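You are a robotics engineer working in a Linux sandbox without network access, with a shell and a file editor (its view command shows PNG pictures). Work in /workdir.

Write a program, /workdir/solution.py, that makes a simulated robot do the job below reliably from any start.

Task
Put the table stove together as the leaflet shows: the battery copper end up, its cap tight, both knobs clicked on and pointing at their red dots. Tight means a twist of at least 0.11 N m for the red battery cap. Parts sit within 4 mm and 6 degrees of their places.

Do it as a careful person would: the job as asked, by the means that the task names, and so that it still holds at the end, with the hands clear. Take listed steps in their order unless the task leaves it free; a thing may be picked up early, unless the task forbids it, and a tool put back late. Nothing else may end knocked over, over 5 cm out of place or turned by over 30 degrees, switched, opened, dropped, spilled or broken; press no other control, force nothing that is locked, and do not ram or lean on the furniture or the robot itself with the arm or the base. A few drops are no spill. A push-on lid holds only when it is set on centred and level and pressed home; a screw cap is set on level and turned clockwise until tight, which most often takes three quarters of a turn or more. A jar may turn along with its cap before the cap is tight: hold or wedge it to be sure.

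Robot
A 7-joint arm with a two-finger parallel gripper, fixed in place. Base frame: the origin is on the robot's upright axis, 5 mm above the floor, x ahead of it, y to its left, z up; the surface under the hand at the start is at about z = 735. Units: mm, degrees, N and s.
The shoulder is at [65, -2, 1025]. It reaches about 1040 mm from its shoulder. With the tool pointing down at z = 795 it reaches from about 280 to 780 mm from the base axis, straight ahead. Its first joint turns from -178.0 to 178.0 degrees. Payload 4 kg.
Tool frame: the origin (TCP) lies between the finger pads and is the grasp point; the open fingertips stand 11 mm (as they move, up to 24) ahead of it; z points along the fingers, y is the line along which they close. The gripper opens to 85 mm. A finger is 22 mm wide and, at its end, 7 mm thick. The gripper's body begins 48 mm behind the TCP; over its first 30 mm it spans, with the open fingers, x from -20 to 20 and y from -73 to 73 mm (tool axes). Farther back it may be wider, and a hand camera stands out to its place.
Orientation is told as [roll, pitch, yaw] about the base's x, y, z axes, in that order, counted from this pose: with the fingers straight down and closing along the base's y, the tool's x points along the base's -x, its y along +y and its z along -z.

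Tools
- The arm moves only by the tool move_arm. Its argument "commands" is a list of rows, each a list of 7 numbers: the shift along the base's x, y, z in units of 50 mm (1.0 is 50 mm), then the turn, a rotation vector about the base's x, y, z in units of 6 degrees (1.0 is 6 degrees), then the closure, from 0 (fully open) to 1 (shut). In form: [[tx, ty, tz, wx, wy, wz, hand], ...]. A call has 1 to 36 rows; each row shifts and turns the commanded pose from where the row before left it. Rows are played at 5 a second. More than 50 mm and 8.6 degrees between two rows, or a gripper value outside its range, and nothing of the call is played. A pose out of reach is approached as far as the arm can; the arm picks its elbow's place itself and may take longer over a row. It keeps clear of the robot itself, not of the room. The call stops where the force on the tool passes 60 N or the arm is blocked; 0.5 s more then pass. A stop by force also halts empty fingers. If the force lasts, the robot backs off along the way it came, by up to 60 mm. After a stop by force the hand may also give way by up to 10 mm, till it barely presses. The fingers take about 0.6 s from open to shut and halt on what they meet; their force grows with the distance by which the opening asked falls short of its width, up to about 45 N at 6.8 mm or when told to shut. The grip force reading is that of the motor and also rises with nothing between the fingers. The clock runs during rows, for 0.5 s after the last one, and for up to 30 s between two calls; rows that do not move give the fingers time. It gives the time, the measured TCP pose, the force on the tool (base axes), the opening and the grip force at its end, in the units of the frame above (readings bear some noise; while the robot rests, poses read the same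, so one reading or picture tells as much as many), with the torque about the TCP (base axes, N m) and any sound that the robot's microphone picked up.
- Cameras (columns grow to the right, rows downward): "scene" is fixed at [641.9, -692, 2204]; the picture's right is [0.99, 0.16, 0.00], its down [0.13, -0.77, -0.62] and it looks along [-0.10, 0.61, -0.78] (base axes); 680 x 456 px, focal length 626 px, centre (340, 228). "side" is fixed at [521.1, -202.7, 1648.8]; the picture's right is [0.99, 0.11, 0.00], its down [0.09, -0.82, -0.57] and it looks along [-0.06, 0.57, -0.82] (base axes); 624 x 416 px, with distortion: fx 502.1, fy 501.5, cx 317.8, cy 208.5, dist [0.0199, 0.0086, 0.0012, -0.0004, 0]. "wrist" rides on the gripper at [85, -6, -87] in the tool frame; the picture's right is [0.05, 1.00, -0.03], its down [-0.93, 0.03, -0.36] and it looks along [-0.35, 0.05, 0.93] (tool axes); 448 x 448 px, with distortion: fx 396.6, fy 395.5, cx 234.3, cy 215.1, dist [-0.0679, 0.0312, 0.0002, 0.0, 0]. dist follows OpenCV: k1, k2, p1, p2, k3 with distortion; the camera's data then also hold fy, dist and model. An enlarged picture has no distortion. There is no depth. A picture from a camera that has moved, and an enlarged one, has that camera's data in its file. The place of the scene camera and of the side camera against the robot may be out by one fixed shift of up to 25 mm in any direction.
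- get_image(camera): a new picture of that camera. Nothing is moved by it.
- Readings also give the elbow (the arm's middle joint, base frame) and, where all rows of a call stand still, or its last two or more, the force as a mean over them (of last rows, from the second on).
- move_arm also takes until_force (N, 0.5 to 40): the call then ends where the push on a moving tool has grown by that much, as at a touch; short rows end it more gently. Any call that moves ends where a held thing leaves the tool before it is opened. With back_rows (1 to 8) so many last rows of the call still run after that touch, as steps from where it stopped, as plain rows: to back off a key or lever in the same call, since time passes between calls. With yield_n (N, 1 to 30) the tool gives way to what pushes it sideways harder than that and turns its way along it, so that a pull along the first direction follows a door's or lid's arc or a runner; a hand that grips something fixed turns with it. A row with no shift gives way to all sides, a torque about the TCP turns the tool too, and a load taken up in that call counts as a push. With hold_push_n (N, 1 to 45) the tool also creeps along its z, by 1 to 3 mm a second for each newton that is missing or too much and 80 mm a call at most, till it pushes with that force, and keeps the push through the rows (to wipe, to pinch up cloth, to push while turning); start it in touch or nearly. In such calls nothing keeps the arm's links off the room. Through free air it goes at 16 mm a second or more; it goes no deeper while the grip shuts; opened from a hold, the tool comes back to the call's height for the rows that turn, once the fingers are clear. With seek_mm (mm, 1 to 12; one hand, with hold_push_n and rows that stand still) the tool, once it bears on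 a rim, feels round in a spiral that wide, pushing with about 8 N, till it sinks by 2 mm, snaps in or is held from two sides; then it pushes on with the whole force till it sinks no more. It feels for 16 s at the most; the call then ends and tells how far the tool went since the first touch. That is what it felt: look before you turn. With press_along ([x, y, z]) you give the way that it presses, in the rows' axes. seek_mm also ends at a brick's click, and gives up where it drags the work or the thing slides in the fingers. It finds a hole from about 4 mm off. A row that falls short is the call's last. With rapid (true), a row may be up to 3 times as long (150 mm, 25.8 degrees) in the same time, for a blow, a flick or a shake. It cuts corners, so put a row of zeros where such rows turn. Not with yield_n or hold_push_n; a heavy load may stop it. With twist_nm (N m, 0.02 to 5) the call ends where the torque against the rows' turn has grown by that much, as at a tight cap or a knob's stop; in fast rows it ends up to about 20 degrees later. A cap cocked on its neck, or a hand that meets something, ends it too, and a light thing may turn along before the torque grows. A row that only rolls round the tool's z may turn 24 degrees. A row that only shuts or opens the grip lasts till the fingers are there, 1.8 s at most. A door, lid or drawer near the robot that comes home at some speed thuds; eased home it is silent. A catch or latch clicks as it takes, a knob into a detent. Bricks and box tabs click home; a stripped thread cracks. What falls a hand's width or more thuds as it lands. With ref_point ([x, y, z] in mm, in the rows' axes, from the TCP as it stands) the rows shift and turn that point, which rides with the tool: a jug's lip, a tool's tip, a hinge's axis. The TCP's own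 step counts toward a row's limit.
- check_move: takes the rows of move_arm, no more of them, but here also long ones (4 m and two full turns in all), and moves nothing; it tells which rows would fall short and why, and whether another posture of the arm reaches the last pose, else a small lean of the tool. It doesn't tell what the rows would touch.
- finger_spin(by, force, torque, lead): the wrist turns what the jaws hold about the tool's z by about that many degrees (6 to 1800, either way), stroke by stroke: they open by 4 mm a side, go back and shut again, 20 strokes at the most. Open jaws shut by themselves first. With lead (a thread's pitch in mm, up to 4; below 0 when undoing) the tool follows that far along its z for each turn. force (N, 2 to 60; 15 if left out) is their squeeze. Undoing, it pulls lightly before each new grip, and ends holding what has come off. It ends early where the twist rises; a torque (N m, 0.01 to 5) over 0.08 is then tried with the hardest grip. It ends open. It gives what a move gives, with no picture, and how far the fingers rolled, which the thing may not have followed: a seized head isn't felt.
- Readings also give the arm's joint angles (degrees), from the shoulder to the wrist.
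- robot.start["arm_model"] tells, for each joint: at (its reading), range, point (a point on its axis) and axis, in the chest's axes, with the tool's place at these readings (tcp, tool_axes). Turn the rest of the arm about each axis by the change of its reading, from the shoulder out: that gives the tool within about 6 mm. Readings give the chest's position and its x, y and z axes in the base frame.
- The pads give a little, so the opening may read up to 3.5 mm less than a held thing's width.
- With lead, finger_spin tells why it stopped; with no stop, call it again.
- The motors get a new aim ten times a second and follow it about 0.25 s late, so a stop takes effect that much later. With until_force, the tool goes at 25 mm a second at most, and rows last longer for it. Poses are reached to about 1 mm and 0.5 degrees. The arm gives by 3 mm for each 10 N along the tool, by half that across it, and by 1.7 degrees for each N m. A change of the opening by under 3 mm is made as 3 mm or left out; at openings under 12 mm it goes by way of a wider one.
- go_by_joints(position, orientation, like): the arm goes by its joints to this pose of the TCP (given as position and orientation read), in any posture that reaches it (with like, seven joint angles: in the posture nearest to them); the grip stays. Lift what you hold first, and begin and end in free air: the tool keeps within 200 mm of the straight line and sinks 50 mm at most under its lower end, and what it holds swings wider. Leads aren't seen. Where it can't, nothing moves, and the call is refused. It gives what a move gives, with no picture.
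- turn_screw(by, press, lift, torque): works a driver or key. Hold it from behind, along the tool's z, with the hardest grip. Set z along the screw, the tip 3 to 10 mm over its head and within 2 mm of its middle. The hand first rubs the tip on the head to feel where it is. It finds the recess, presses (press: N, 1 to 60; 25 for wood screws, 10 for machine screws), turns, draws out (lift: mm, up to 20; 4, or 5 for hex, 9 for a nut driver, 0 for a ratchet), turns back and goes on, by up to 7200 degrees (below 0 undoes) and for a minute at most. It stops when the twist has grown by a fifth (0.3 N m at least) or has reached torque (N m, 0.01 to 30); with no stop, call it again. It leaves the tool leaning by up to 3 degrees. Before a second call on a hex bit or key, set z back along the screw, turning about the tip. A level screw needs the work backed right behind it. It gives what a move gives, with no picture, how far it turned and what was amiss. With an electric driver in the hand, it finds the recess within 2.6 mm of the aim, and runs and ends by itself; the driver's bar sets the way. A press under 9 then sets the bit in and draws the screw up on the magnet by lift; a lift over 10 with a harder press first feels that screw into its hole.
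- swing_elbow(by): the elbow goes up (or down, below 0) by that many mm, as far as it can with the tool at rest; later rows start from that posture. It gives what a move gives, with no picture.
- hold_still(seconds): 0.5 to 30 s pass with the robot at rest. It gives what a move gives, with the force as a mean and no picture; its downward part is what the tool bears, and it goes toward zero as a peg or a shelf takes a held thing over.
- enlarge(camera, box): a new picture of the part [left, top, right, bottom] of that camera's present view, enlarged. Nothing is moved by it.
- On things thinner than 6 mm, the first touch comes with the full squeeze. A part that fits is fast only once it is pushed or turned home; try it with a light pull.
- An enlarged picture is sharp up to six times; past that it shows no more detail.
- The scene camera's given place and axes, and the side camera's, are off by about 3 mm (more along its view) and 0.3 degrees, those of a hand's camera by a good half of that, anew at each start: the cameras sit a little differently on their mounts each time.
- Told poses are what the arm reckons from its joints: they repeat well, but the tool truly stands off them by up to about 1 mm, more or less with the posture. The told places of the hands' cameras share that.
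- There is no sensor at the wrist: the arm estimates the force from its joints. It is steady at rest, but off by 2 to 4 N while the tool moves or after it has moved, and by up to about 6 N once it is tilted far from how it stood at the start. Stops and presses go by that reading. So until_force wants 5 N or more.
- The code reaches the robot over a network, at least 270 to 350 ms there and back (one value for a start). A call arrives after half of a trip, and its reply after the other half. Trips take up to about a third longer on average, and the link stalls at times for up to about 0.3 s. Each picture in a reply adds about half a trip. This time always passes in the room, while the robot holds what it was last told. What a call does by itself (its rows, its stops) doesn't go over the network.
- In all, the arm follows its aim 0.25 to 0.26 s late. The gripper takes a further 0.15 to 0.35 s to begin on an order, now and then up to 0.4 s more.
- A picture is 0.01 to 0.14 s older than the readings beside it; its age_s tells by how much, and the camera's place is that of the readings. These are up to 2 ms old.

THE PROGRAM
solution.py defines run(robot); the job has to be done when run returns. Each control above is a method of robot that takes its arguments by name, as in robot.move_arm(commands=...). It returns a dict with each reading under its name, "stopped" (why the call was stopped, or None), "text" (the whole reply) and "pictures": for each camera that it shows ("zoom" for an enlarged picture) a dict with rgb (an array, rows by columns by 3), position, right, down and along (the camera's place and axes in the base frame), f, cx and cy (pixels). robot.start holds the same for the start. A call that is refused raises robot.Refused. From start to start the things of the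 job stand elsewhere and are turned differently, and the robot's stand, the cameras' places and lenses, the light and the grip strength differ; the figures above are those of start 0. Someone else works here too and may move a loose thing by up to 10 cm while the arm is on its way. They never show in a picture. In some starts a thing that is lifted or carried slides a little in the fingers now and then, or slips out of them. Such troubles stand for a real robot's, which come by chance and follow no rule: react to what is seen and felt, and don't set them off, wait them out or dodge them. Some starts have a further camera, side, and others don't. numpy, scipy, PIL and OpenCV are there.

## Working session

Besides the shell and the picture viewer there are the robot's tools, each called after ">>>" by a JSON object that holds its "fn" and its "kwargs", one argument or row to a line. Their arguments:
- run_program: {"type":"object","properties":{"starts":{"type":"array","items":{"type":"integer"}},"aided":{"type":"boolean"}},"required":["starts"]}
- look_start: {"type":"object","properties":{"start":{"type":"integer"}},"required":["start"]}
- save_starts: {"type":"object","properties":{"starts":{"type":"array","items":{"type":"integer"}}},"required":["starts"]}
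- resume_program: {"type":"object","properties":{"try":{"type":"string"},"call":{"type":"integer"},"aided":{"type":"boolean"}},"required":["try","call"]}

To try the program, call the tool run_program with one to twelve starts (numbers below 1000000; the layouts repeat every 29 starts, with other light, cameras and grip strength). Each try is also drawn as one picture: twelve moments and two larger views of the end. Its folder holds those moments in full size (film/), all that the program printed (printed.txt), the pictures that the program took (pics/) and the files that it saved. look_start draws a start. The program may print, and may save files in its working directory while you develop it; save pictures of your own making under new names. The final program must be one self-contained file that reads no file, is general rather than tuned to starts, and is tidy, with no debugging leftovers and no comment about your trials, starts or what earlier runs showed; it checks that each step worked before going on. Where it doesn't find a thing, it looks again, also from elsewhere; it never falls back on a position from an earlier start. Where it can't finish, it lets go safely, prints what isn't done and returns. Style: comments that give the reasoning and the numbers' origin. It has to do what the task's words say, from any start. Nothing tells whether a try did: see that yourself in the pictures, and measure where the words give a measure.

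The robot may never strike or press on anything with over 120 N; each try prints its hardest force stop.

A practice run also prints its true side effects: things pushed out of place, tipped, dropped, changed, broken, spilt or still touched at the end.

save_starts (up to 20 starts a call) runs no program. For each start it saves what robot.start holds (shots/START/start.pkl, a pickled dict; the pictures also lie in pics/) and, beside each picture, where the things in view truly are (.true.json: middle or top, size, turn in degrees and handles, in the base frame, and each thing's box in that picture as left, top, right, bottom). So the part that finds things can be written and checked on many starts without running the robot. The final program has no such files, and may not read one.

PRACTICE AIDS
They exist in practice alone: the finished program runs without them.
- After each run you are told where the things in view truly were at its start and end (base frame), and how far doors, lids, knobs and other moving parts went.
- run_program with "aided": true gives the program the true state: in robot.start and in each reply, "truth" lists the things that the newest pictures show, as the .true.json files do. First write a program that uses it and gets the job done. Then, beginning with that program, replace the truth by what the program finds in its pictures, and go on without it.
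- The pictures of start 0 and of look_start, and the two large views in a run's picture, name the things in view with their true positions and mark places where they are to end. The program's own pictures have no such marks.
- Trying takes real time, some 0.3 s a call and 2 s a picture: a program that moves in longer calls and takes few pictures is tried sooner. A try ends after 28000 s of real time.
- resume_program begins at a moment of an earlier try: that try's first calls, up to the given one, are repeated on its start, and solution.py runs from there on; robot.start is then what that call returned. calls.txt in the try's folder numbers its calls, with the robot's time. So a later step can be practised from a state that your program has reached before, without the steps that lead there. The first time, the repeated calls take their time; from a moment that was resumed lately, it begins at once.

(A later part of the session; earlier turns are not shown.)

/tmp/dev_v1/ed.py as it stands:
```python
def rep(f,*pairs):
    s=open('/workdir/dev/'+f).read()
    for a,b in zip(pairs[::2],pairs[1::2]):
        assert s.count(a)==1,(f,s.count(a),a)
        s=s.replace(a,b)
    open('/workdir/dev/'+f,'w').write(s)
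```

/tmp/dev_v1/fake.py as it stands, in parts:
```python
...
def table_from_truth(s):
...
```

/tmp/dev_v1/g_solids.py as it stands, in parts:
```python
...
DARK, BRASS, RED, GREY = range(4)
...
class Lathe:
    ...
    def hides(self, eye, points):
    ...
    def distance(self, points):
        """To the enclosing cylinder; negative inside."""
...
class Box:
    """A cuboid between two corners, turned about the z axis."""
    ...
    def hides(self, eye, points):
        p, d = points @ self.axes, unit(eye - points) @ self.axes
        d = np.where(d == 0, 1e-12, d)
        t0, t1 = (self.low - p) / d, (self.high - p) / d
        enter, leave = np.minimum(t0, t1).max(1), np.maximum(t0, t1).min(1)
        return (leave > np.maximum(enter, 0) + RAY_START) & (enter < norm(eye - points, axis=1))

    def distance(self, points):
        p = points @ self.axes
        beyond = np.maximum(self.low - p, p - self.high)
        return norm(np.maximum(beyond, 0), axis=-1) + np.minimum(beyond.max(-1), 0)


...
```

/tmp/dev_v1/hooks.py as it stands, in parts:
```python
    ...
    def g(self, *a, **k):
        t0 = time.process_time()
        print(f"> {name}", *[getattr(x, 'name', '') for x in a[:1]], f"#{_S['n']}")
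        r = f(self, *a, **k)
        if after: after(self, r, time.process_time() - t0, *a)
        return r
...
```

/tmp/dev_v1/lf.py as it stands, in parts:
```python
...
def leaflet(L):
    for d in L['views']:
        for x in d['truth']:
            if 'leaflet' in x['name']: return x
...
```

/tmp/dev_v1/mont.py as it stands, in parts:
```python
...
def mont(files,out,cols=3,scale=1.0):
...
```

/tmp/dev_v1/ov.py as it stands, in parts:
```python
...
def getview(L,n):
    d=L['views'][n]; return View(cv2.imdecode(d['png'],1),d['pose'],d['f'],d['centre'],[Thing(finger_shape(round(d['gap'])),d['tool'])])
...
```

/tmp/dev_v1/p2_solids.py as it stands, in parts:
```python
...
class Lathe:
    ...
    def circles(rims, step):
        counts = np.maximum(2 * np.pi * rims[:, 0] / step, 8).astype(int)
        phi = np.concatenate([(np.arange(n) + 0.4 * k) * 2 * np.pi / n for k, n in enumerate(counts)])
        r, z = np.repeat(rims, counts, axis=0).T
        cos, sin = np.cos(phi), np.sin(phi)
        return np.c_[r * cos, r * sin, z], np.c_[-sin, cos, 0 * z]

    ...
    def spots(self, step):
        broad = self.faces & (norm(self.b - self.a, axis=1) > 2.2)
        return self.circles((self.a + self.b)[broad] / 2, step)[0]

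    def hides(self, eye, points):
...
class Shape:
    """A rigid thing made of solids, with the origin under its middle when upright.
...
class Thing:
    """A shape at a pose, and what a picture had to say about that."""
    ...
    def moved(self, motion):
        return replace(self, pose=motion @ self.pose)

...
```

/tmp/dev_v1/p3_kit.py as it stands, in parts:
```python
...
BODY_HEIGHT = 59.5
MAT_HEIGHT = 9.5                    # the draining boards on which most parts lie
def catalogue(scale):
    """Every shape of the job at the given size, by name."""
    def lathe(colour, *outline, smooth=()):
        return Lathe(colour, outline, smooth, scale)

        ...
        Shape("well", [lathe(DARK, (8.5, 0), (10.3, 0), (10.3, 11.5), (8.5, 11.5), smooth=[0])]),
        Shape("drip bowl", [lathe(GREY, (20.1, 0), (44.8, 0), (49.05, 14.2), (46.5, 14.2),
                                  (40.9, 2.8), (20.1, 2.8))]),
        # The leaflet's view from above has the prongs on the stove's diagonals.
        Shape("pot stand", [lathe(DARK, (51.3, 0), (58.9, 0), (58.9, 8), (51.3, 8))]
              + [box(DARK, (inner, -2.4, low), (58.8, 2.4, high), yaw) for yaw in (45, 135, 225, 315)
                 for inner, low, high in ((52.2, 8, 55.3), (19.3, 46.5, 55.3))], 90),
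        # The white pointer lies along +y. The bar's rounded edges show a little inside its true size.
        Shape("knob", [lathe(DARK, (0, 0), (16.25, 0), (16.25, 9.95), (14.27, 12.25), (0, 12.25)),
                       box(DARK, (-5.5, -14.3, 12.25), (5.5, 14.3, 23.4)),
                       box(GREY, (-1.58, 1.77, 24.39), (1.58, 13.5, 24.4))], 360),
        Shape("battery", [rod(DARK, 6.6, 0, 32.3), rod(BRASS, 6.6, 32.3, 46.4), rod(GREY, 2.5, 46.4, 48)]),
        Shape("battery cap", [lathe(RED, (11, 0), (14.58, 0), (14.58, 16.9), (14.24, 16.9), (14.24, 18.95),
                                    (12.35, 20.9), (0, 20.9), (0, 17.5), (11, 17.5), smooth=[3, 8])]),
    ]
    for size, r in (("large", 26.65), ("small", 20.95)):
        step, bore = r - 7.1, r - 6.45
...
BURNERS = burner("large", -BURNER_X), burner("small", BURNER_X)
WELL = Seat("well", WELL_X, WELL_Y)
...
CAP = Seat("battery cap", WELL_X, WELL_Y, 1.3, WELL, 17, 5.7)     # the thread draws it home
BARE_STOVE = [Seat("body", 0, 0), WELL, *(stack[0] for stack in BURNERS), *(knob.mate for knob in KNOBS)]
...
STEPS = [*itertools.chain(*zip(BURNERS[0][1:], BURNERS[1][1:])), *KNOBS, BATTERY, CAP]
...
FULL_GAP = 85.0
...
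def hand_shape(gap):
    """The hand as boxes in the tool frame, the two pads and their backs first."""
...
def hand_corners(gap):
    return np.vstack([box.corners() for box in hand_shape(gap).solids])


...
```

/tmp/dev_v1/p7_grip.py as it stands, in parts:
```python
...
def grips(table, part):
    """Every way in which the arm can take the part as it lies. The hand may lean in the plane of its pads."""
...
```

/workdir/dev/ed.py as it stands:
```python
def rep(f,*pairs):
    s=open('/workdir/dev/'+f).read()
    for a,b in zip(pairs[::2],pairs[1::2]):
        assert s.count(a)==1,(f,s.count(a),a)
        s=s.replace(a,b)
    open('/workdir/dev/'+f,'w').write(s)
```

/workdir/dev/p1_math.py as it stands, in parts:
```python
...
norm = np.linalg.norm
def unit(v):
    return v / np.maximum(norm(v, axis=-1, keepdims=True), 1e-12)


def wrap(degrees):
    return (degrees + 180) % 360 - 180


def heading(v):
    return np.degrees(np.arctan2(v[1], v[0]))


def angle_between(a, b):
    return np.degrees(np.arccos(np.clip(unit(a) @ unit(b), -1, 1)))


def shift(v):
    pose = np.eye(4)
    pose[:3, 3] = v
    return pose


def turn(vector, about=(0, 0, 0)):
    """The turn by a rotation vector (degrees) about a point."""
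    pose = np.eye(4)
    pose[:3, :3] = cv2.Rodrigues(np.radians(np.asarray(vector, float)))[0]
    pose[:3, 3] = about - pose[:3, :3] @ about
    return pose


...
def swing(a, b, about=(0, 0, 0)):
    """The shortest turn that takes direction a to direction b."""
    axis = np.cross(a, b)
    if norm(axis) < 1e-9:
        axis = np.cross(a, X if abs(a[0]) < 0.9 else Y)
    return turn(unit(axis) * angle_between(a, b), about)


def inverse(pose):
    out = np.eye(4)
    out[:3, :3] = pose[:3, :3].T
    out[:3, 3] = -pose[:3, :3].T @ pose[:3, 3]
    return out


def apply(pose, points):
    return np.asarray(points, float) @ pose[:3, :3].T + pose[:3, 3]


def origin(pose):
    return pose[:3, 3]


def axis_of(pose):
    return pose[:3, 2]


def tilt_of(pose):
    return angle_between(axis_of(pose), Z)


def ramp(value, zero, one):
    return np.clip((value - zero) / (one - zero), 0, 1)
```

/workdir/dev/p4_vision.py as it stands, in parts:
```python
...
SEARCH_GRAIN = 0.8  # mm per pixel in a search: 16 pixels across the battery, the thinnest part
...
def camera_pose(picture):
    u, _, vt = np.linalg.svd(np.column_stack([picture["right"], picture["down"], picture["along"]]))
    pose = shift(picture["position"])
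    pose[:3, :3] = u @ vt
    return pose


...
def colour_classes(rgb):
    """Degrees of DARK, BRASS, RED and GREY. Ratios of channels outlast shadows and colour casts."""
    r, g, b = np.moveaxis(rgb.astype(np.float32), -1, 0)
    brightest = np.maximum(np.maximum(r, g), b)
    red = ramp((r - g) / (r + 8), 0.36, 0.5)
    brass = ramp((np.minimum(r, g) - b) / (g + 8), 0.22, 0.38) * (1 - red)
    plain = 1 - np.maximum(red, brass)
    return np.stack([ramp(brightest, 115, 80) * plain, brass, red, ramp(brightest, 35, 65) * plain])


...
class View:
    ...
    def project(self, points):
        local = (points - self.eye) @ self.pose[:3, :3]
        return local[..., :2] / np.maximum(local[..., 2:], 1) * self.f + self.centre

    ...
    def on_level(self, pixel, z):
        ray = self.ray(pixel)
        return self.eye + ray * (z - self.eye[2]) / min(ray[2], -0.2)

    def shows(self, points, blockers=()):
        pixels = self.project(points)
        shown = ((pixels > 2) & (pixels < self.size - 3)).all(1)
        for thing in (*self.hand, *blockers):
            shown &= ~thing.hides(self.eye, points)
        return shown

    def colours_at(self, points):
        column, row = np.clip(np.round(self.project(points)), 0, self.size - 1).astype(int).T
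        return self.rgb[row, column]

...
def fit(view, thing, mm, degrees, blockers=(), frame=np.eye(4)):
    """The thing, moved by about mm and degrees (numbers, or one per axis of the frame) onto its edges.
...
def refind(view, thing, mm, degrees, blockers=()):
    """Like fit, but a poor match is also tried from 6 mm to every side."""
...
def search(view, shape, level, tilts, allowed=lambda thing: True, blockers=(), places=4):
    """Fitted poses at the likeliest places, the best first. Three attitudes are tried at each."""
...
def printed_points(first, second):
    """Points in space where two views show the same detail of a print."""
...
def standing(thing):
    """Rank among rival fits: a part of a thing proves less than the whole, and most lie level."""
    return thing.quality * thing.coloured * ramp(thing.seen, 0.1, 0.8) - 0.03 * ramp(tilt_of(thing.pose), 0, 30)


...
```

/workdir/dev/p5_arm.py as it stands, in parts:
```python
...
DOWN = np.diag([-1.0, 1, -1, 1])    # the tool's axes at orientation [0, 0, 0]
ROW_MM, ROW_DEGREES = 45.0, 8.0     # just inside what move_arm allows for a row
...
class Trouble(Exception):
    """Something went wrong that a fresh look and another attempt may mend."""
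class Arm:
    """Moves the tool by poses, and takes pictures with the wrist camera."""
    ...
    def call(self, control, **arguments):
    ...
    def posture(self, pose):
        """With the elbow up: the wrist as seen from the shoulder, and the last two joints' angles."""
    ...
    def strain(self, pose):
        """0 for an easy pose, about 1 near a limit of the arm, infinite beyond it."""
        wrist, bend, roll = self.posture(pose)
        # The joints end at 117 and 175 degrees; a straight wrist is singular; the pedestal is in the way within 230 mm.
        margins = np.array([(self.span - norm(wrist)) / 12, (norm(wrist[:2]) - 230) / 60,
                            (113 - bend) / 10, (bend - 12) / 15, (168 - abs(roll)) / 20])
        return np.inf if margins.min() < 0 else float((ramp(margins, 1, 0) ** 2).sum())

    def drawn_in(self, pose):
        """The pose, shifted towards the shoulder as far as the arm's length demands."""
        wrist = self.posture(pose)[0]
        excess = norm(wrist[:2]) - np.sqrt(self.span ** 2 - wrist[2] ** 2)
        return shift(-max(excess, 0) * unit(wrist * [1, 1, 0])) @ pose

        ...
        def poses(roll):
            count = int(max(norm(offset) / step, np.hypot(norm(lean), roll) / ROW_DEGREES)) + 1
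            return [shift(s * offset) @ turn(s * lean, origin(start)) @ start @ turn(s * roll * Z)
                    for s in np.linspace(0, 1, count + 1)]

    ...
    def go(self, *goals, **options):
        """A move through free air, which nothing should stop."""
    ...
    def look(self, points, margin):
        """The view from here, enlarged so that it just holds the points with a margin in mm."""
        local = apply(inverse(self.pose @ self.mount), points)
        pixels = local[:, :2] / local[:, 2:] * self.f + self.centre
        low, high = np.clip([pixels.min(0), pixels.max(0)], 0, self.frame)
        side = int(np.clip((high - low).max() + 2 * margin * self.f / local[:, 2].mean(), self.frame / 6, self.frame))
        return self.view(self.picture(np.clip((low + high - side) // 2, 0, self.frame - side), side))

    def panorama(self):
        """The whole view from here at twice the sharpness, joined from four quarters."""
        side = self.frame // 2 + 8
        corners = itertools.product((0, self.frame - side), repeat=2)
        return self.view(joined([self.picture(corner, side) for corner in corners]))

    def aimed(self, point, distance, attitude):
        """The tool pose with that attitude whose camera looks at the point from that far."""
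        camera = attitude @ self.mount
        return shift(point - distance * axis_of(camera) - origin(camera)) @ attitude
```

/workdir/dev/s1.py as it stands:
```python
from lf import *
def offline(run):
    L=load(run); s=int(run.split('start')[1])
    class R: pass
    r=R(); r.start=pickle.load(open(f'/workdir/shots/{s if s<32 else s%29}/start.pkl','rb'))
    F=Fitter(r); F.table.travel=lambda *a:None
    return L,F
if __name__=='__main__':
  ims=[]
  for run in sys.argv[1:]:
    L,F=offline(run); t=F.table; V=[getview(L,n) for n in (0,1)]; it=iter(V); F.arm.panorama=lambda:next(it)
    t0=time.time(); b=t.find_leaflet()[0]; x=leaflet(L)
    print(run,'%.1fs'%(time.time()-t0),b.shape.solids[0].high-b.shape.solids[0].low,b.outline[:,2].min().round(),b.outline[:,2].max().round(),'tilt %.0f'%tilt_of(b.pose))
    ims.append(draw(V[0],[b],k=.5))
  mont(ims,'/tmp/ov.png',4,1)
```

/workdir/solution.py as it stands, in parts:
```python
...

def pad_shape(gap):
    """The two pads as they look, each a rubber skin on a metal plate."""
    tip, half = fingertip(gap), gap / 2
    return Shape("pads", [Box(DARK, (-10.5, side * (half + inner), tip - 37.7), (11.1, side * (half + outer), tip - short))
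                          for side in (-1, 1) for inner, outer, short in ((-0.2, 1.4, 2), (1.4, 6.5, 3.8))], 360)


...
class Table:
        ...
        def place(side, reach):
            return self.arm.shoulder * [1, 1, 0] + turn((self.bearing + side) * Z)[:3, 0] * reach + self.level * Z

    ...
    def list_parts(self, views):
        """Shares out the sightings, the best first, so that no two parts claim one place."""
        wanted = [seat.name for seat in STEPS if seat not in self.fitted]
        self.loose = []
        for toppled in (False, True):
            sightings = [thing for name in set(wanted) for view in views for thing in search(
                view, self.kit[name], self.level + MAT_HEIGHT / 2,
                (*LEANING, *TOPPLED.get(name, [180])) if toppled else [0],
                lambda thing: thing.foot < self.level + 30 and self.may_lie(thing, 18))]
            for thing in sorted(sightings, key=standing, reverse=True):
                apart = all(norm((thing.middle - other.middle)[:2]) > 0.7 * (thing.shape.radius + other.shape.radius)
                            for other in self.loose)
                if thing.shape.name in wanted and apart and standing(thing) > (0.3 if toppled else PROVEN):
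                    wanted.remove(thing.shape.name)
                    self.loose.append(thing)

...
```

View /tmp/ov.png

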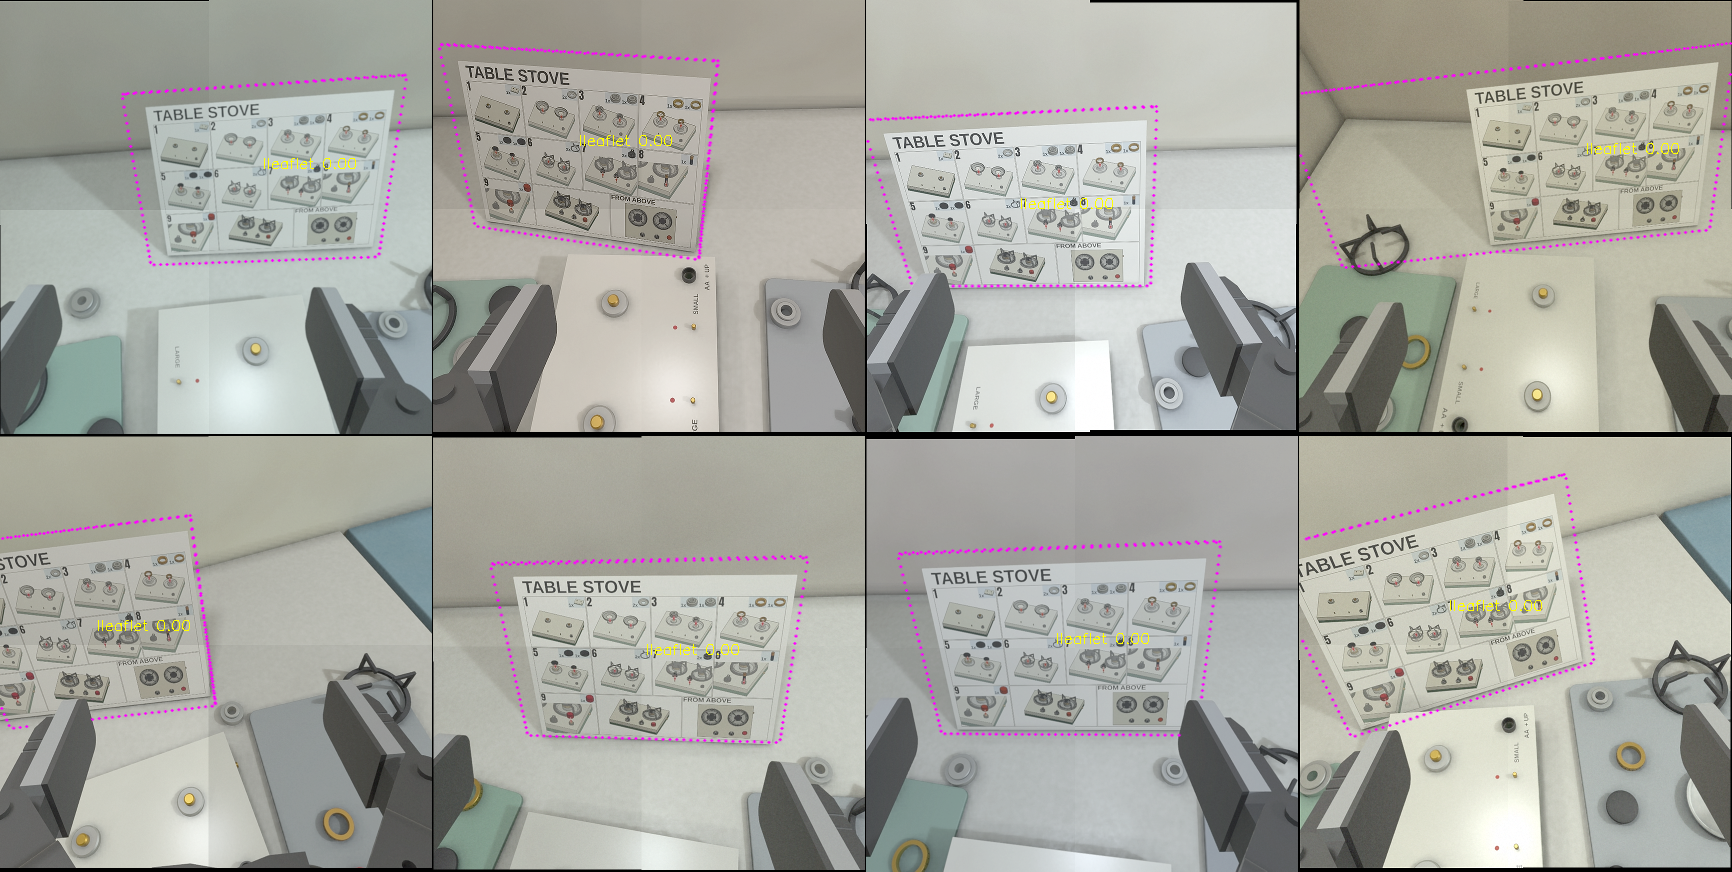

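```bash
cd /workdir/dev && cat > p6_bench.py <<'E'
# ---------------------------------------------------------------- the table

PROVEN = 0.42           # fits to the real thing stand at 0.5 to 1, chance fits under 0.4
LEANING = (0, 14, 28)   # a part that lies on the edge of a draining board leans by up to 35 degrees


def toppled(name):
    """The other tilts at which a part can rest. A ring is the same either way up."""
    tilts = {"knob": (127, 180), "battery": (90, 180), "cap": (90, 180), "stand": (110, 180), "ring": (90,)}
    return tilts.get(name.split()[-1], (180,))


def board_through(points):
    """The steep board in which most of the points lie, or None."""
    triples = np.random.default_rng(0).choice(points, (200, 3))
    normals = unit(np.cross(triples[:, 1] - triples[:, 0], triples[:, 2] - triples[:, 0]))
    in_plane = abs((points - triples[:, :1]) @ normals[..., None])[..., 0] < 5
    points = points[max(in_plane & (norm(normals[:, :2], axis=1, keepdims=True) > 0.5), key=np.sum)]
    points = points[(norm(points[:, None] - points, axis=2) < 60).sum(1) > 10]
    if len(points) < 20:
        return None
    normal = np.linalg.svd(points - points.mean(0), full_matrices=False)[2][2]
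    across = unit(np.cross(Z, normal))
    pose = shift(points.mean(0))
    pose[:3, :3] = np.column_stack([across, np.cross(normal, across), normal])
    local, border = apply(inverse(pose), points), np.array([25, 25, 0])
    return Thing(Shape("leaflet", [Box(GREY, local.min(0) - border, local.max(0) + border)], 360), pose)


class Table:
    """Knows what is where on the table, and finds out by looking."""

    def __init__(self, arm):
        self.arm = arm
        self.level, self.scale, self.kit = 740.0, 1.0, catalogue(1.0)   # nominal until the stove is measured
        self.stove, self.doubted = None, True
        self.loose, self.fitted = [], []
        self.bumps = []         # where the fingers met something unseen
        self.leaflet = None
        self.workplace = None   # the lines that bound the robot, the stove and the parts as first seen
        self.held = None        # the part in the hand, in the tool's frame
        # The scene camera is trained on the work, which tells on which side of the robot it is.
        scene = camera_pose(arm.robot.start["pictures"]["scene"])
        aim = origin(scene) + axis_of(scene) * (self.level - origin(scene)[2]) / axis_of(scene)[2]
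        self.bearing = heading(aim - arm.shoulder)
        self.sweeps = 0

    def at(self, seat):
        """The thing as it is when in that seat."""
        return Thing(self.kit[seat.name], self.stove @ shift(self.scale * np.array([seat.x, seat.y, seat.z])))

    def things(self):
        return [*map(self.at, BARE_STOVE + self.fitted), *self.loose, *self.bumps]

    def in_front(self, view, thing):
        """The other things that hide some of this one."""
        return [other for other in self.things()
                if not (other.shape is thing.shape and norm(other.middle - thing.middle) < thing.shape.radius + 8)
                and other not in self.bumps and other.hides(view.eye, thing.outline[::5] + 0.5 * Z).any()]

    def outside(self, points):
        """How far the points reach out of the workplace, towards walls that the cameras can't make out."""
        if self.workplace is None:
            return 0.0
        return (points[:, :2] @ self.workplace[:, :2].T + self.workplace[:, 2]).max()

    def awkwardness(self, pose):
        """0 for a hand that points straight down with ease, no more than its own half width out of the workplace."""
        overhang = max(self.outside(apply(pose, hand_corners(0))) - 60, 0)
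        return self.arm.strain(pose) + (angle_between(axis_of(pose), -Z) / 30) ** 2 + (overhang / 15) ** 2

    def crowding(self, pose, gap, but=None):
        """0 where the hand has a centimetre of room, rising to infinite where it would touch."""
        others = [thing for thing in (*self.things(), self.leaflet) if thing and thing is not but]
        room = min(hand_room(pose, gap, thing) for thing in others)
        return np.inf if room < 1 else 3 * ramp(room, 10, 1) ** 2

    def travel(self, goal):
        """Up, across and down to the goal: just over whatever stands near the way, so that nothing can fall far."""
        arm = self.arm
        outline = hand_corners(round(min(arm.opening, arm.gap)))
        if self.held:
            outline = np.vstack([outline, self.held.outline])
        way = [arm.pose, *arm.way(arm.pose, goal, ROW_MM - 5)]
        track = np.array([origin(pose) for pose in way])
        # A pot stand, the tallest part, reaches 70 mm over the table on a board and 120 on the stove.
        tops = [self.level + 120] if self.doubted else [self.level + 70] + [
            thing.outline[:, 2].max() for thing in self.things()
            if norm((track - thing.middle)[:, :2], axis=1).min() < thing.shape.extent + 220]

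        def cleared(pose):
            pose = arm.drawn_in(shift(Z * max(0, max(tops) + 15 - apply(pose, outline)[:, 2].min())) @ pose)
            while self.leaflet and hand_room(pose, arm.opening, self.leaflet) < 10:
                pose = shift(10 * unit((arm.shoulder - origin(pose)) * [1, 1, 0])) @ pose
            return pose

        arm.go(*map(cleared, way), goal)
        # Left alone the elbow drifts sideways, which Arm.posture doesn't reckon with.
        if abs(arm.joints[2]) > 30:
            arm.call("swing_elbow", by=300)

    def vantages(self, points, distance):
        """Tool poses of one attitude that look at each of the points from above."""
        arm = self.arm
        sideways = unit(np.cross(np.mean(points, axis=0) - arm.shoulder, Z))
        choices = [[arm.aimed(point, distance, turn(lean * sideways) @ turn(yaw * Z) @ DOWN) for point in points]
                   for lean in (0, 15, 30, 45) for yaw in range(0, 360, 15)]
        return min(choices, key=lambda poses: max(map(self.awkwardness, poses))
                   + abs(arm.posture(poses[0])[2] - arm.joints[6]) / 400
                   + 50 * any(self.leaflet and hand_room(pose, FULL_GAP, self.leaflet) < 10 for pose in poses))

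    def overlook(self, eye, aim):
        """A wide view from high over the table. Eye and aim are each an angle from the bearing and a reach."""
        arm = self.arm
        upright = turn((self.bearing + aim[0] + 90) * Z) @ DOWN
        eye, aim = (np.r_[arm.shoulder[:2], self.level] + turn((self.bearing + side) * Z)[:3, 0] * reach
                    for side, reach in (eye, aim))
        eye += min(2 * arm.f * SEARCH_GRAIN, 620) * Z
        arm.opening = FULL_GAP      # that puts the fingers in the picture's corners
        self.travel(shift(eye) @ swing(-Z, aim - eye) @ upright @ inverse(arm.mount))
        return arm.panorama()

    def sweep(self):
        """Overlapping views of the arc that the arm can reach. The hand keeps to the middle, away from any wall."""
        sides = np.linspace(-42, 42, 4 + self.sweeps % 2)
        self.sweeps += 1
        if wrap(heading(origin(self.arm.pose) - self.arm.shoulder) - self.bearing) > 0:
            sides = sides[::-1]
        return [self.overlook((0.7 * side, 560), (side, 590)) for side in sides]

    def find_leaflet(self):
        """The leaflet leans close behind the stove. Its print, seen from two places, shows what to keep off."""
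        self.bearing = heading(origin(self.stove) - self.arm.shoulder)
        points = printed_points(*(self.overlook((side, 530), (0, 860)) for side in (-7, 7)))
        points = points[points[:, 2] > self.level + 25]
        self.leaflet = board_through(points) if len(points) else None

    def survey(self):
        self.doubted = True
        views = self.sweep()
        self.find_stove(views)
        if not self.leaflet:
            self.find_leaflet()
        self.measure_stove()
        self.list_parts(views)
        if self.workplace is None:
            sure = [self.at(BARE_STOVE[0]), *(thing for thing in self.loose if standing(thing) > PROVEN)]
            self.workplace = ConvexHull(np.vstack([self.arm.shoulder, *(t.outline for t in sure)])[:, :2]).equations
        self.doubted = False

    def landmarks(self):
        """The three seats that show where the stove is: the top of each burner and of the well."""
        tops = [[boss, *(seat for seat in stack if seat in self.fitted)][-1] for boss, _, *stack, _ in BURNERS]
        return [*tops, CAP if CAP in self.fitted else WELL]

    def stove_through(self, sightings, top):
        """From sightings (seat, view, thing) and the height of its top: the stove's pose, scale and misfit."""
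        plan = np.array([complex(seat.x, seat.y) for seat, _, _ in sightings])
        found = [view.on_level(view.project(thing.middle), top + seat.z * self.scale + thing.shape.middle[2])
                 for seat, view, thing in sightings]
        found = np.array([complex(x, y) for x, y, _ in found])
        factor, middle = np.polyfit(plan, found, 1)
        pose = shift([middle.real, middle.imag, top]) @ turn(np.angle(factor, deg=True) * Z)
        return pose, abs(factor), abs(factor * plan + middle - found).max()

    def find_stove(self, views):
        """Takes the pair of burners that lie the right distance apart and have the well beside them."""
        *burners, well = self.landmarks()
        top = self.level + BODY_HEIGHT * self.scale
        sightings = [[(seat, view, thing) for view in views
                      for thing in search(view, self.kit[seat.name], top + seat.z, [0])
                      if standing(thing) > 0.25 and abs(thing.foot - top - seat.z) < 45] for seat in burners]
        best = 0
        for pair in itertools.product(*sightings):
            stove, scale, _ = self.stove_through(pair, top)
            if abs(scale - 1) < 0.1:
                third = Thing(self.kit[well.name], stove @ shift(scale * np.array([well.x, well.y, well.z])))
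                proof = max(standing(refind(view, third, 3, 1)) for view in views) ** 2
                proof *= np.prod([standing(thing) for _, _, thing in pair])
                if proof > best:
                    best, self.stove = proof, stove
        if best < 0.35 ** 4:
            raise Trouble("the stove wasn't found")

    def measure_stove(self):
        """Close looks at the landmarks. The arm's own travel between them gives the stove's size."""
        seats, sightings = self.landmarks(), []
        for seat, pose in zip(seats, self.vantages([self.at(seat).middle for seat in seats], 200)):
            rough = self.at(seat)
            self.travel(pose)
            view = self.arm.look(rough.outline, 25)
            sightings.append((seat, view, [*search(view, rough.shape, rough.foot, [0], places=2), rough][0]))
        for _ in range(3):
            sightings = [(seat, view, fit(view, Thing(self.kit[seat.name], shift(mark.middle - mark.shape.middle)),
                                          (5, 5, 10), 0.2)) for seat, view, mark in sightings]
            top = np.mean([mark.foot - seat.z * self.scale for seat, _, mark in sightings[:2]])
            if self.fitted:     # size and height are known best from the bare stove
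                top = self.level + BODY_HEIGHT * self.scale
            stove, scale, misfit = self.stove_through(sightings, top)
            if misfit > 3 or abs(scale - 1) > 0.1 or min(mark.quality for _, _, mark in sightings) < 0.3:
                raise Trouble("the stove isn't where it seemed to be")
            if not self.fitted:
                self.scale, self.kit = scale, catalogue(scale)
        self.stove, self.level = stove, top - BODY_HEIGHT * self.scale

    def may_lie(self, thing, slack):
        """Whether a loose part can be there: on the table, a board or the stove, and inside nothing."""
        stove = [self.at(seat) for seat in BARE_STOVE + self.fitted]
        taken = any(other.shape is thing.shape and norm(thing.middle - other.middle) < 20 for other in stove)
        printed = self.leaflet and self.leaflet.hides(self.arm.shoulder + 500 * Z, thing.middle[None])[0]
        if taken or printed or self.outside(thing.middle[None]) > 130:
            return False
        apart = min(other.distance(thing.outline[::3]).min() for other in stove)
        height = thing.foot - self.level
        return min(apart, height) > -slack and min(apart, height - 2 * MAT_HEIGHT) < slack

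    def list_parts(self, views):
        """Shares out the sightings, the best first, so that no two parts claim one place."""
        wanted = [seat.name for seat in STEPS if seat not in self.fitted]
        self.loose = []
        for fallen in (False, True):
            sightings = [thing for name in sorted(set(wanted)) for view in views for thing in search(
                view, self.kit[name], self.level + MAT_HEIGHT / 2, (*LEANING, *toppled(name)) if fallen else [0],
                lambda thing: thing.foot < self.level + 30 and self.may_lie(thing, 18))]
            for thing in sorted(sightings, key=standing, reverse=True):
                apart = all(norm((thing.middle - other.middle)[:2]) > 0.7 * (thing.shape.radius + other.shape.radius)
                            for other in self.loose)
                if thing.shape.name in wanted and apart and standing(thing) > (0.3 if fallen else PROVEN):
                    wanted.remove(thing.shape.name)
                    self.loose.append(thing)

E
sed -n '/    def settled/,$p' /tmp/dev_v1/p6_bench.py | sed 's/TOPPLED.get(name, \[180\])/toppled(name)/' >> p6_bench.py
python3 - <<'E'
from ed import rep
rep('p3_kit.py','''def pad_shape(gap):''','''def hand_room(pose, gap, thing):
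    """The distance between the hand and the thing, up to 25 mm."""
    hand = Thing(hand_shape(round(gap)), pose)
    return min(hand.distance(thing.outline[::2]).min(), thing.distance(apply(pose, hand_corners(round(gap)))).min())


def pad_shape(gap):''')
E
cat > s2.py <<'E'
from s1 import *
for run in sys.argv[1:]:
    L,F=offline(run); t=F.table; V=[getview(L,n) for n in range(3,7)]; T=L['truth0']; st=T[0]
    t0=time.time(); t.find_stove(V); print(run,'stove err',origin(t.stove)[:2]-st['centre'][:2],round(wrap(heading(t.stove[:,0])-st['yaw']),1),'%.1fs'%(time.time()-t0))
    it=iter([getview(L,n) for n in (0,1)]); F.arm.panorama=lambda:next(it); t.find_leaflet(); b=t.leaflet.shape.solids[0]
    t.scale=st['size'][0]/304; t.kit=catalogue(t.scale); t.level=st['foot_top_z'][0]; t.stove=shift([*st['centre'][:2],t.level+59.5*t.scale])@turn(Z*st['yaw'])
    t0=time.time(); t.list_parts(V); out=[]
    for p in t.loose:
        x=min([x for x in T if NAME.get(x['name'],x['name'])==p.shape.name],key=lambda x:norm(p.middle-x['centre'])); e=norm((p.middle-x['centre'])[:2])
        if e>9 or standing(p)<.55 or abs(tilt_of(p.pose)-x['tilt'])>25: out.append((p.shape.name,round(e),round(float(standing(p)),2),round(tilt_of(p.pose)),x['tilt']))
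    print('   leaflet',(b.high-b.low).round(),len(t.loose),'%.0fs'%(time.time()-t0),out)
E
export OMP_NUM_THREADS=1 OPENBLAS_NUM_THREADS=1; ls ../runs | grep 015_ | xargs -P2 -n4 python3 s2.py
```

```text
015_start27 stove err [-1.03 -1.91] -0.3 6.2s
   leaflet [383. 321.  11.] 14 11s [('battery', 7, 0.52, 0, 0)]
015_start3 stove err [-0.27  3.75] 0.2 6.6s
   leaflet [448. 306.  12.] 14 10s [('knob', 1, 0.55, 1, 0)]
015_start4 stove err [ 1.7  -0.09] -0.1 3.5s
   leaflet [450. 311.  10.] 14 10s [('battery', 3, 0.53, 7, 0)]
015_start6 stove err [-0.79 -1.57] -0.2 3.1s
   leaflet [446. 315.  11.] 14 9s []
015_start13 stove err [-1.54 -2.44] 0.2 4.2s
   leaflet [420. 312.  11.] 14 11s [('battery cap', 5, 0.55, 0, 0), ('pot stand', 1, 0.55, 0, 0), ('battery', 9, 0.45, 1, 0)]
015_start16 stove err [1.07 2.19] 2.3 4.7s
   leaflet [432. 326.  10.] 14 12s []
015_start17 stove err [2.52 0.47] 0.4 6.1s
   leaflet [460. 308.   9.] 14 72s [('knob', 11, 0.82, 156, 127), ('battery', 299, 0.57, 162, 0)]
015_start22 stove err [0.31 1.46] 0.1 4.9s
   leaflet [448. 318.  12.] 14 11s [('knob', 1, 0.43, 29, 29)]
```

```bash
cd /workdir/dev && export OMP_NUM_THREADS=1 OPENBLAS_NUM_THREADS=1; python3 - <<'E'
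from s1 import *
ims=[]
for run in ('015_start17','015_start13'):
    L,F=offline(run); t=F.table; T=L['truth0']; st=T[0]; kit=catalogue(st['size'][0]/304)
    x=[x for x in T if x['name']=='battery'][0]; b=Thing(kit['battery'],shift(x['centre']-kit['battery'].middle))
    for n in range(3,7):
        v=getview(L,n); f=search(v,b.shape,st['foot_top_z'][0]+5,[0]); print(run,n,[(g.middle.round().tolist(),round(float(g.quality),2),round(float(g.seen),2),round(g.coloured,2)) for g in f[:2]],x['centre'],v.shows(b.middle[None]))
        u=v.project(b.middle).astype(int)
        if (u>40).all() and (u<v.size-40).all(): ims.append(cv2.resize(v.rgb[u[1]-40:u[1]+40,u[0]-40:u[0]+40,::-1],(320,320),interpolation=cv2.INTER_CUBIC))
    if '17' in run:
      x=[x for x in T if x['name']=='stove knob'][0]
      for n in (3,4):
        v=getview(L,n); u=np.clip(v.project(np.array(x['centre'])).astype(int),40,v.size-40); ims.append(cv2.resize(v.rgb[u[1]-40:u[1]+40,u[0]-40:u[0]+40,::-1],(320,320),interpolation=cv2.INTER_CUBIC))
mont(ims,'/tmp/ov.png',5,1)
E
```

```text
015_start17 3 [([73.0, 613.0, 751.0], 0.46, 1.0, 0.28), ([-57.0, 459.0, 762.0], 0.16, 1.0, 0.34)] [546.0, 28.0, 765.0] [False]
015_start17 4 [([449.0, 372.0, 774.0], 0.63, 1.0, 0.36), ([239.0, 544.0, 764.0], 0.56, 1.0, 0.38)] [546.0, 28.0, 765.0] [False]
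015_start17 5 [([440.0, 382.0, 758.0], 0.51, 1.0, 0.26), ([332.0, 273.0, 764.0], 0.38, 1.0, 0.34)] [546.0, 28.0, 765.0] [False]
015_start17 6 [([544.0, 25.0, 753.0], 0.5, 1.0, 0.56), ([546.0, 124.0, 759.0], 0.61, 1.0, 0.15)] [546.0, 28.0, 765.0] [ True]
015_start13 3 [([194.0, 517.0, 776.0], 0.54, 1.0, 0.34), ([162.0, 500.0, 778.0], 0.4, 1.0, 0.33)] [628.0, -76.0, 783.0] [False]
015_start13 4 [([198.0, 512.0, 784.0], 0.36, 0.91, 0.42), ([615.0, 275.0, 786.0], 0.48, 1.0, 0.24)] [628.0, -76.0, 783.0] [False]
015_start13 5 [([629.0, -85.0, 772.0], 0.69, 1.0, 0.65), ([480.0, 177.0, 782.0], 0.77, 1.0, 0.35)] [628.0, -76.0, 783.0] [ True]
015_start13 6 [([627.0, -83.0, 768.0], 0.66, 1.0, 0.56), ([638.0, -143.0, 774.0], 0.48, 1.0, 0.36)] [628.0, -76.0, 783.0] [ True]
```

View /tmp/ov.png

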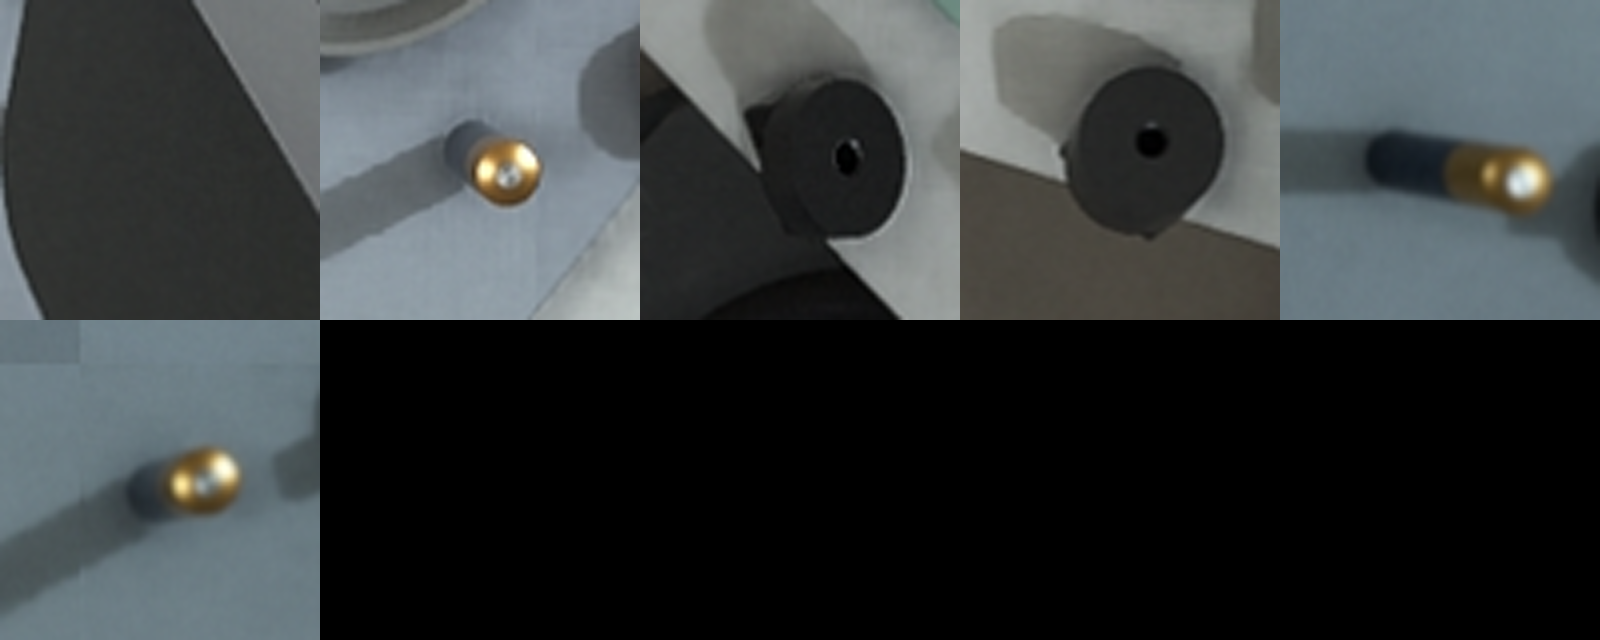

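```bash
cd /workdir/dev && export OMP_NUM_THREADS=1 OPENBLAS_NUM_THREADS=1; python3 - <<'E'
from ed import rep
rep('p4_vision.py','    red = ramp((r - g) / (r + 8), 0.36, 0.5)\n','    red = ramp((r - g) / (r + 8), 0.36, 0.5) * ramp((g - b) / (r + 8), 0.28, 0.18)\n',
'ramp(brightest, 115, 80)','ramp(brightest, 125, 90)')
rep('p3_kit.py','lathe(DARK, (0, 0), (16.25, 0), (16.25, 9.95), (14.27, 12.25), (0, 12.25)),','lathe(DARK, (3.4, 0), (16.25, 0), (16.25, 9.95), (14.27, 12.25), (0, 12.25), (0, 11), (3.4, 11),\n                             smooth=[6]),')
rep('p6_bench.py','"battery": (90, 180)','"battery": (90,)')
E
cat > s3.py <<'E'
from s1 import *
R={}
for run in sys.argv[1:]:
    L,F=offline(run); T=L['truth0']; st=T[0]; kit=catalogue(st['size'][0]/304)
    V=[getview(L,n) for n,d in enumerate(L['views'][:7]) if d['centre'][0]>330 and d['f']<1000][-4:]
    for x in T[1:]:
        n=NAME.get(x['name'],x['name'])
        if n not in kit or x['tilt']: continue
        b=Thing(kit[n],shift(x['centre'])@turn(x['yaw']*Z)@shift(-kit[n].middle))
        f,v=max(((fit(v,b,(4,4,7),10),v) for v in V),key=lambda p:standing(p[0]))
        R.setdefault(n,[]).append((f.quality,f.coloured))
        if n=='battery':
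            sp=apply(f.pose,f.shape.spots); sh=v.shows(sp,(f,)); c=colour_classes(v.colours_at(sp[sh])); k=f.shape.colours[sh]
            print(run,[(int(j),int((k==j).sum()),round(float(c[j][k==j].mean()),2)) for j in set(k)])
for n,v in R.items(): v=np.array(v); print(n,'q',np.sort(v[:,0])[:3],'c',np.sort(v[:,1])[:3])
E
python3 s3.py $(ls ../runs | grep 01[45]_)
```

```text
014_start1 [(0, 4, 0.32), (1, 12, 0.55), (3, 8, 1.0)]
014_start2 [(0, 4, 1.0), (1, 12, 0.55), (3, 8, 1.0)]
014_start3 [(0, 4, 1.0), (1, 12, 0.59), (3, 8, 1.0)]
014_start4 []
014_start5 [(0, 4, 1.0), (1, 7, 0.76), (3, 1, 1.0)]
014_start6 [(0, 4, 0.75), (1, 12, 0.62), (3, 8, 1.0)]
015_start13 [(0, 4, 0.96), (1, 11, 0.39), (3, 8, 1.0)]
015_start16 [(0, 4, 1.0), (1, 12, 0.53), (3, 8, 1.0)]
015_start17 [(0, 4, 0.89), (1, 12, 0.35), (3, 8, 1.0)]
015_start22 [(0, 4, 1.0), (1, 12, 0.61), (3, 8, 1.0)]
015_start27 [(1, 8, 0.87), (3, 8, 1.0)]
015_start3 [(0, 4, 1.0), (1, 12, 0.53), (3, 8, 1.0)]
015_start4 [(0, 4, 1.0), (1, 12, 0.4), (3, 8, 1.0)]
015_start6 [(1, 8, 0.92), (3, 8, 1.0)]
drip bowl q [0.   0.7  0.73] c [1. 1. 1.]
large burner head q [0.62 0.68 0.73] c [1. 1. 1.]
large flame ring q [0.78 0.82 0.84] c [0.77 1.   1.  ]
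large burner lid q [0.77 0.85 0.85] c [1. 1. 1.]
pot stand q [0.55 0.57 0.59] c [1. 1. 1.]
small burner head q [0.67 0.67 0.69] c [1. 1. 1.]
small flame ring q [0.83 0.83 0.86] c [0.99 1.   1.  ]
small burner lid q [0.   0.93 0.98] c [1. 1. 1.]
battery q [0.   0.5  0.51] c [0.64 0.66 0.73]
knob q [0.   0.55 0.59] c [0.93 1.   1.  ]
battery cap q [0.   0.64 0.65] c [0.81 0.81 0.83]
```

```bash
cd /workdir/dev && export OMP_NUM_THREADS=1 OPENBLAS_NUM_THREADS=1; python3 - <<'E'
from ed import rep
rep('p2_solids.py','''        return self.circles((self.a + self.b)[broad] / 2, step)[0]
''','''        a, b = self.a[broad], self.b[broad]
        centroid = (a[:, :1] + 2 * b[:, :1]) / (3 * (a + b)[:, :1])
        return self.circles(a + centroid * (b - a), step)[0]
''')
E
cat > s4.py <<'E'
from fake import *
F=table_from_truth(int(sys.argv[1])); t=F.table
t.workplace = ConvexHull(np.vstack([t.arm.shoulder, *(x.outline for x in t.things())])[:, :2]).equations
for seat in STEPS:
    c=[p for p in t.loose if p.shape.name==seat.name]
    part=min(c,key=lambda p:norm(p.middle-t.at(seat).middle)); t.loose.remove(part); F.vacated.append(part)
    if seat.x<0 or seat.x>100:
      for tilt in toppled(seat.name):
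        out=[]; t0=time.time()
        for yaw in (0,90,180,270) if tilt<180 else (0,):
            p=Thing(part.shape,shift(part.middle)@turn(yaw*Z)@turn(tilt*Y)@shift(-part.shape.middle)); p=p.moved(shift((part.foot-p.foot)*Z)); t.loose.append(p)
            try:
                g,goal,direct=F.plan(p,seat); out.append('%s c%.1f %.0f/%.0f tilt%.0f'%('D' if direct else 'aside',g.cost,180-tilt_of(p.pose@g.tool),180-tilt_of(goal@g.tool),tilt_of(goal)))
            except Trouble as e: out.append('NONE %d'%len(list(grips(t,p))))
            t.loose.remove(p)
        print(seat.name,tilt,out,'%.0fs'%(time.time()-t0))
    t.fitted.append(seat)
E
python3 s4.py 17
```

```text
drip bowl 180 ['NONE 0'] 1s
large burner head 180 ['aside c3.5 48/42 tilt90'] 0s
large flame ring 90 ['aside c1.8 42/28 tilt20', 'aside c2.0 39/34 tilt20', 'aside c1.8 42/28 tilt20', 'aside c1.9 44/28 tilt20'] 4s
large burner lid 180 ['NONE 41'] 0s
pot stand 110 ['aside c5.0 42/66 tilt60', 'aside c3.2 62/66 tilt0', 'aside c3.2 62/66 tilt0', 'aside c3.2 62/66 tilt0'] 1s
pot stand 180 ['aside c7.5 54/66 tilt60'] 0s
knob 127 ['aside c4.2 51/38 tilt40', 'aside c3.9 43/24 tilt60', 'aside c5.1 41/56 tilt40', 'aside c3.8 34/36 tilt60'] 2s
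knob 180 ['aside c5.9 60/30 tilt90'] 0s
battery 90 ['aside c2.1 18/52 tilt20', 'D c3.4 54/36 tilt0', 'aside c2.4 36/54 tilt0', 'aside c2.6 12/58 tilt20'] 1s
battery cap 90 ['aside c2.3 28/46 tilt20', 'D c3.2 54/36 tilt0', 'aside c1.8 42/28 tilt20', 'D c129.4 54/36 tilt0'] 1s
battery cap 180 ['aside c4.1 54/36 tilt90'] 0s
```

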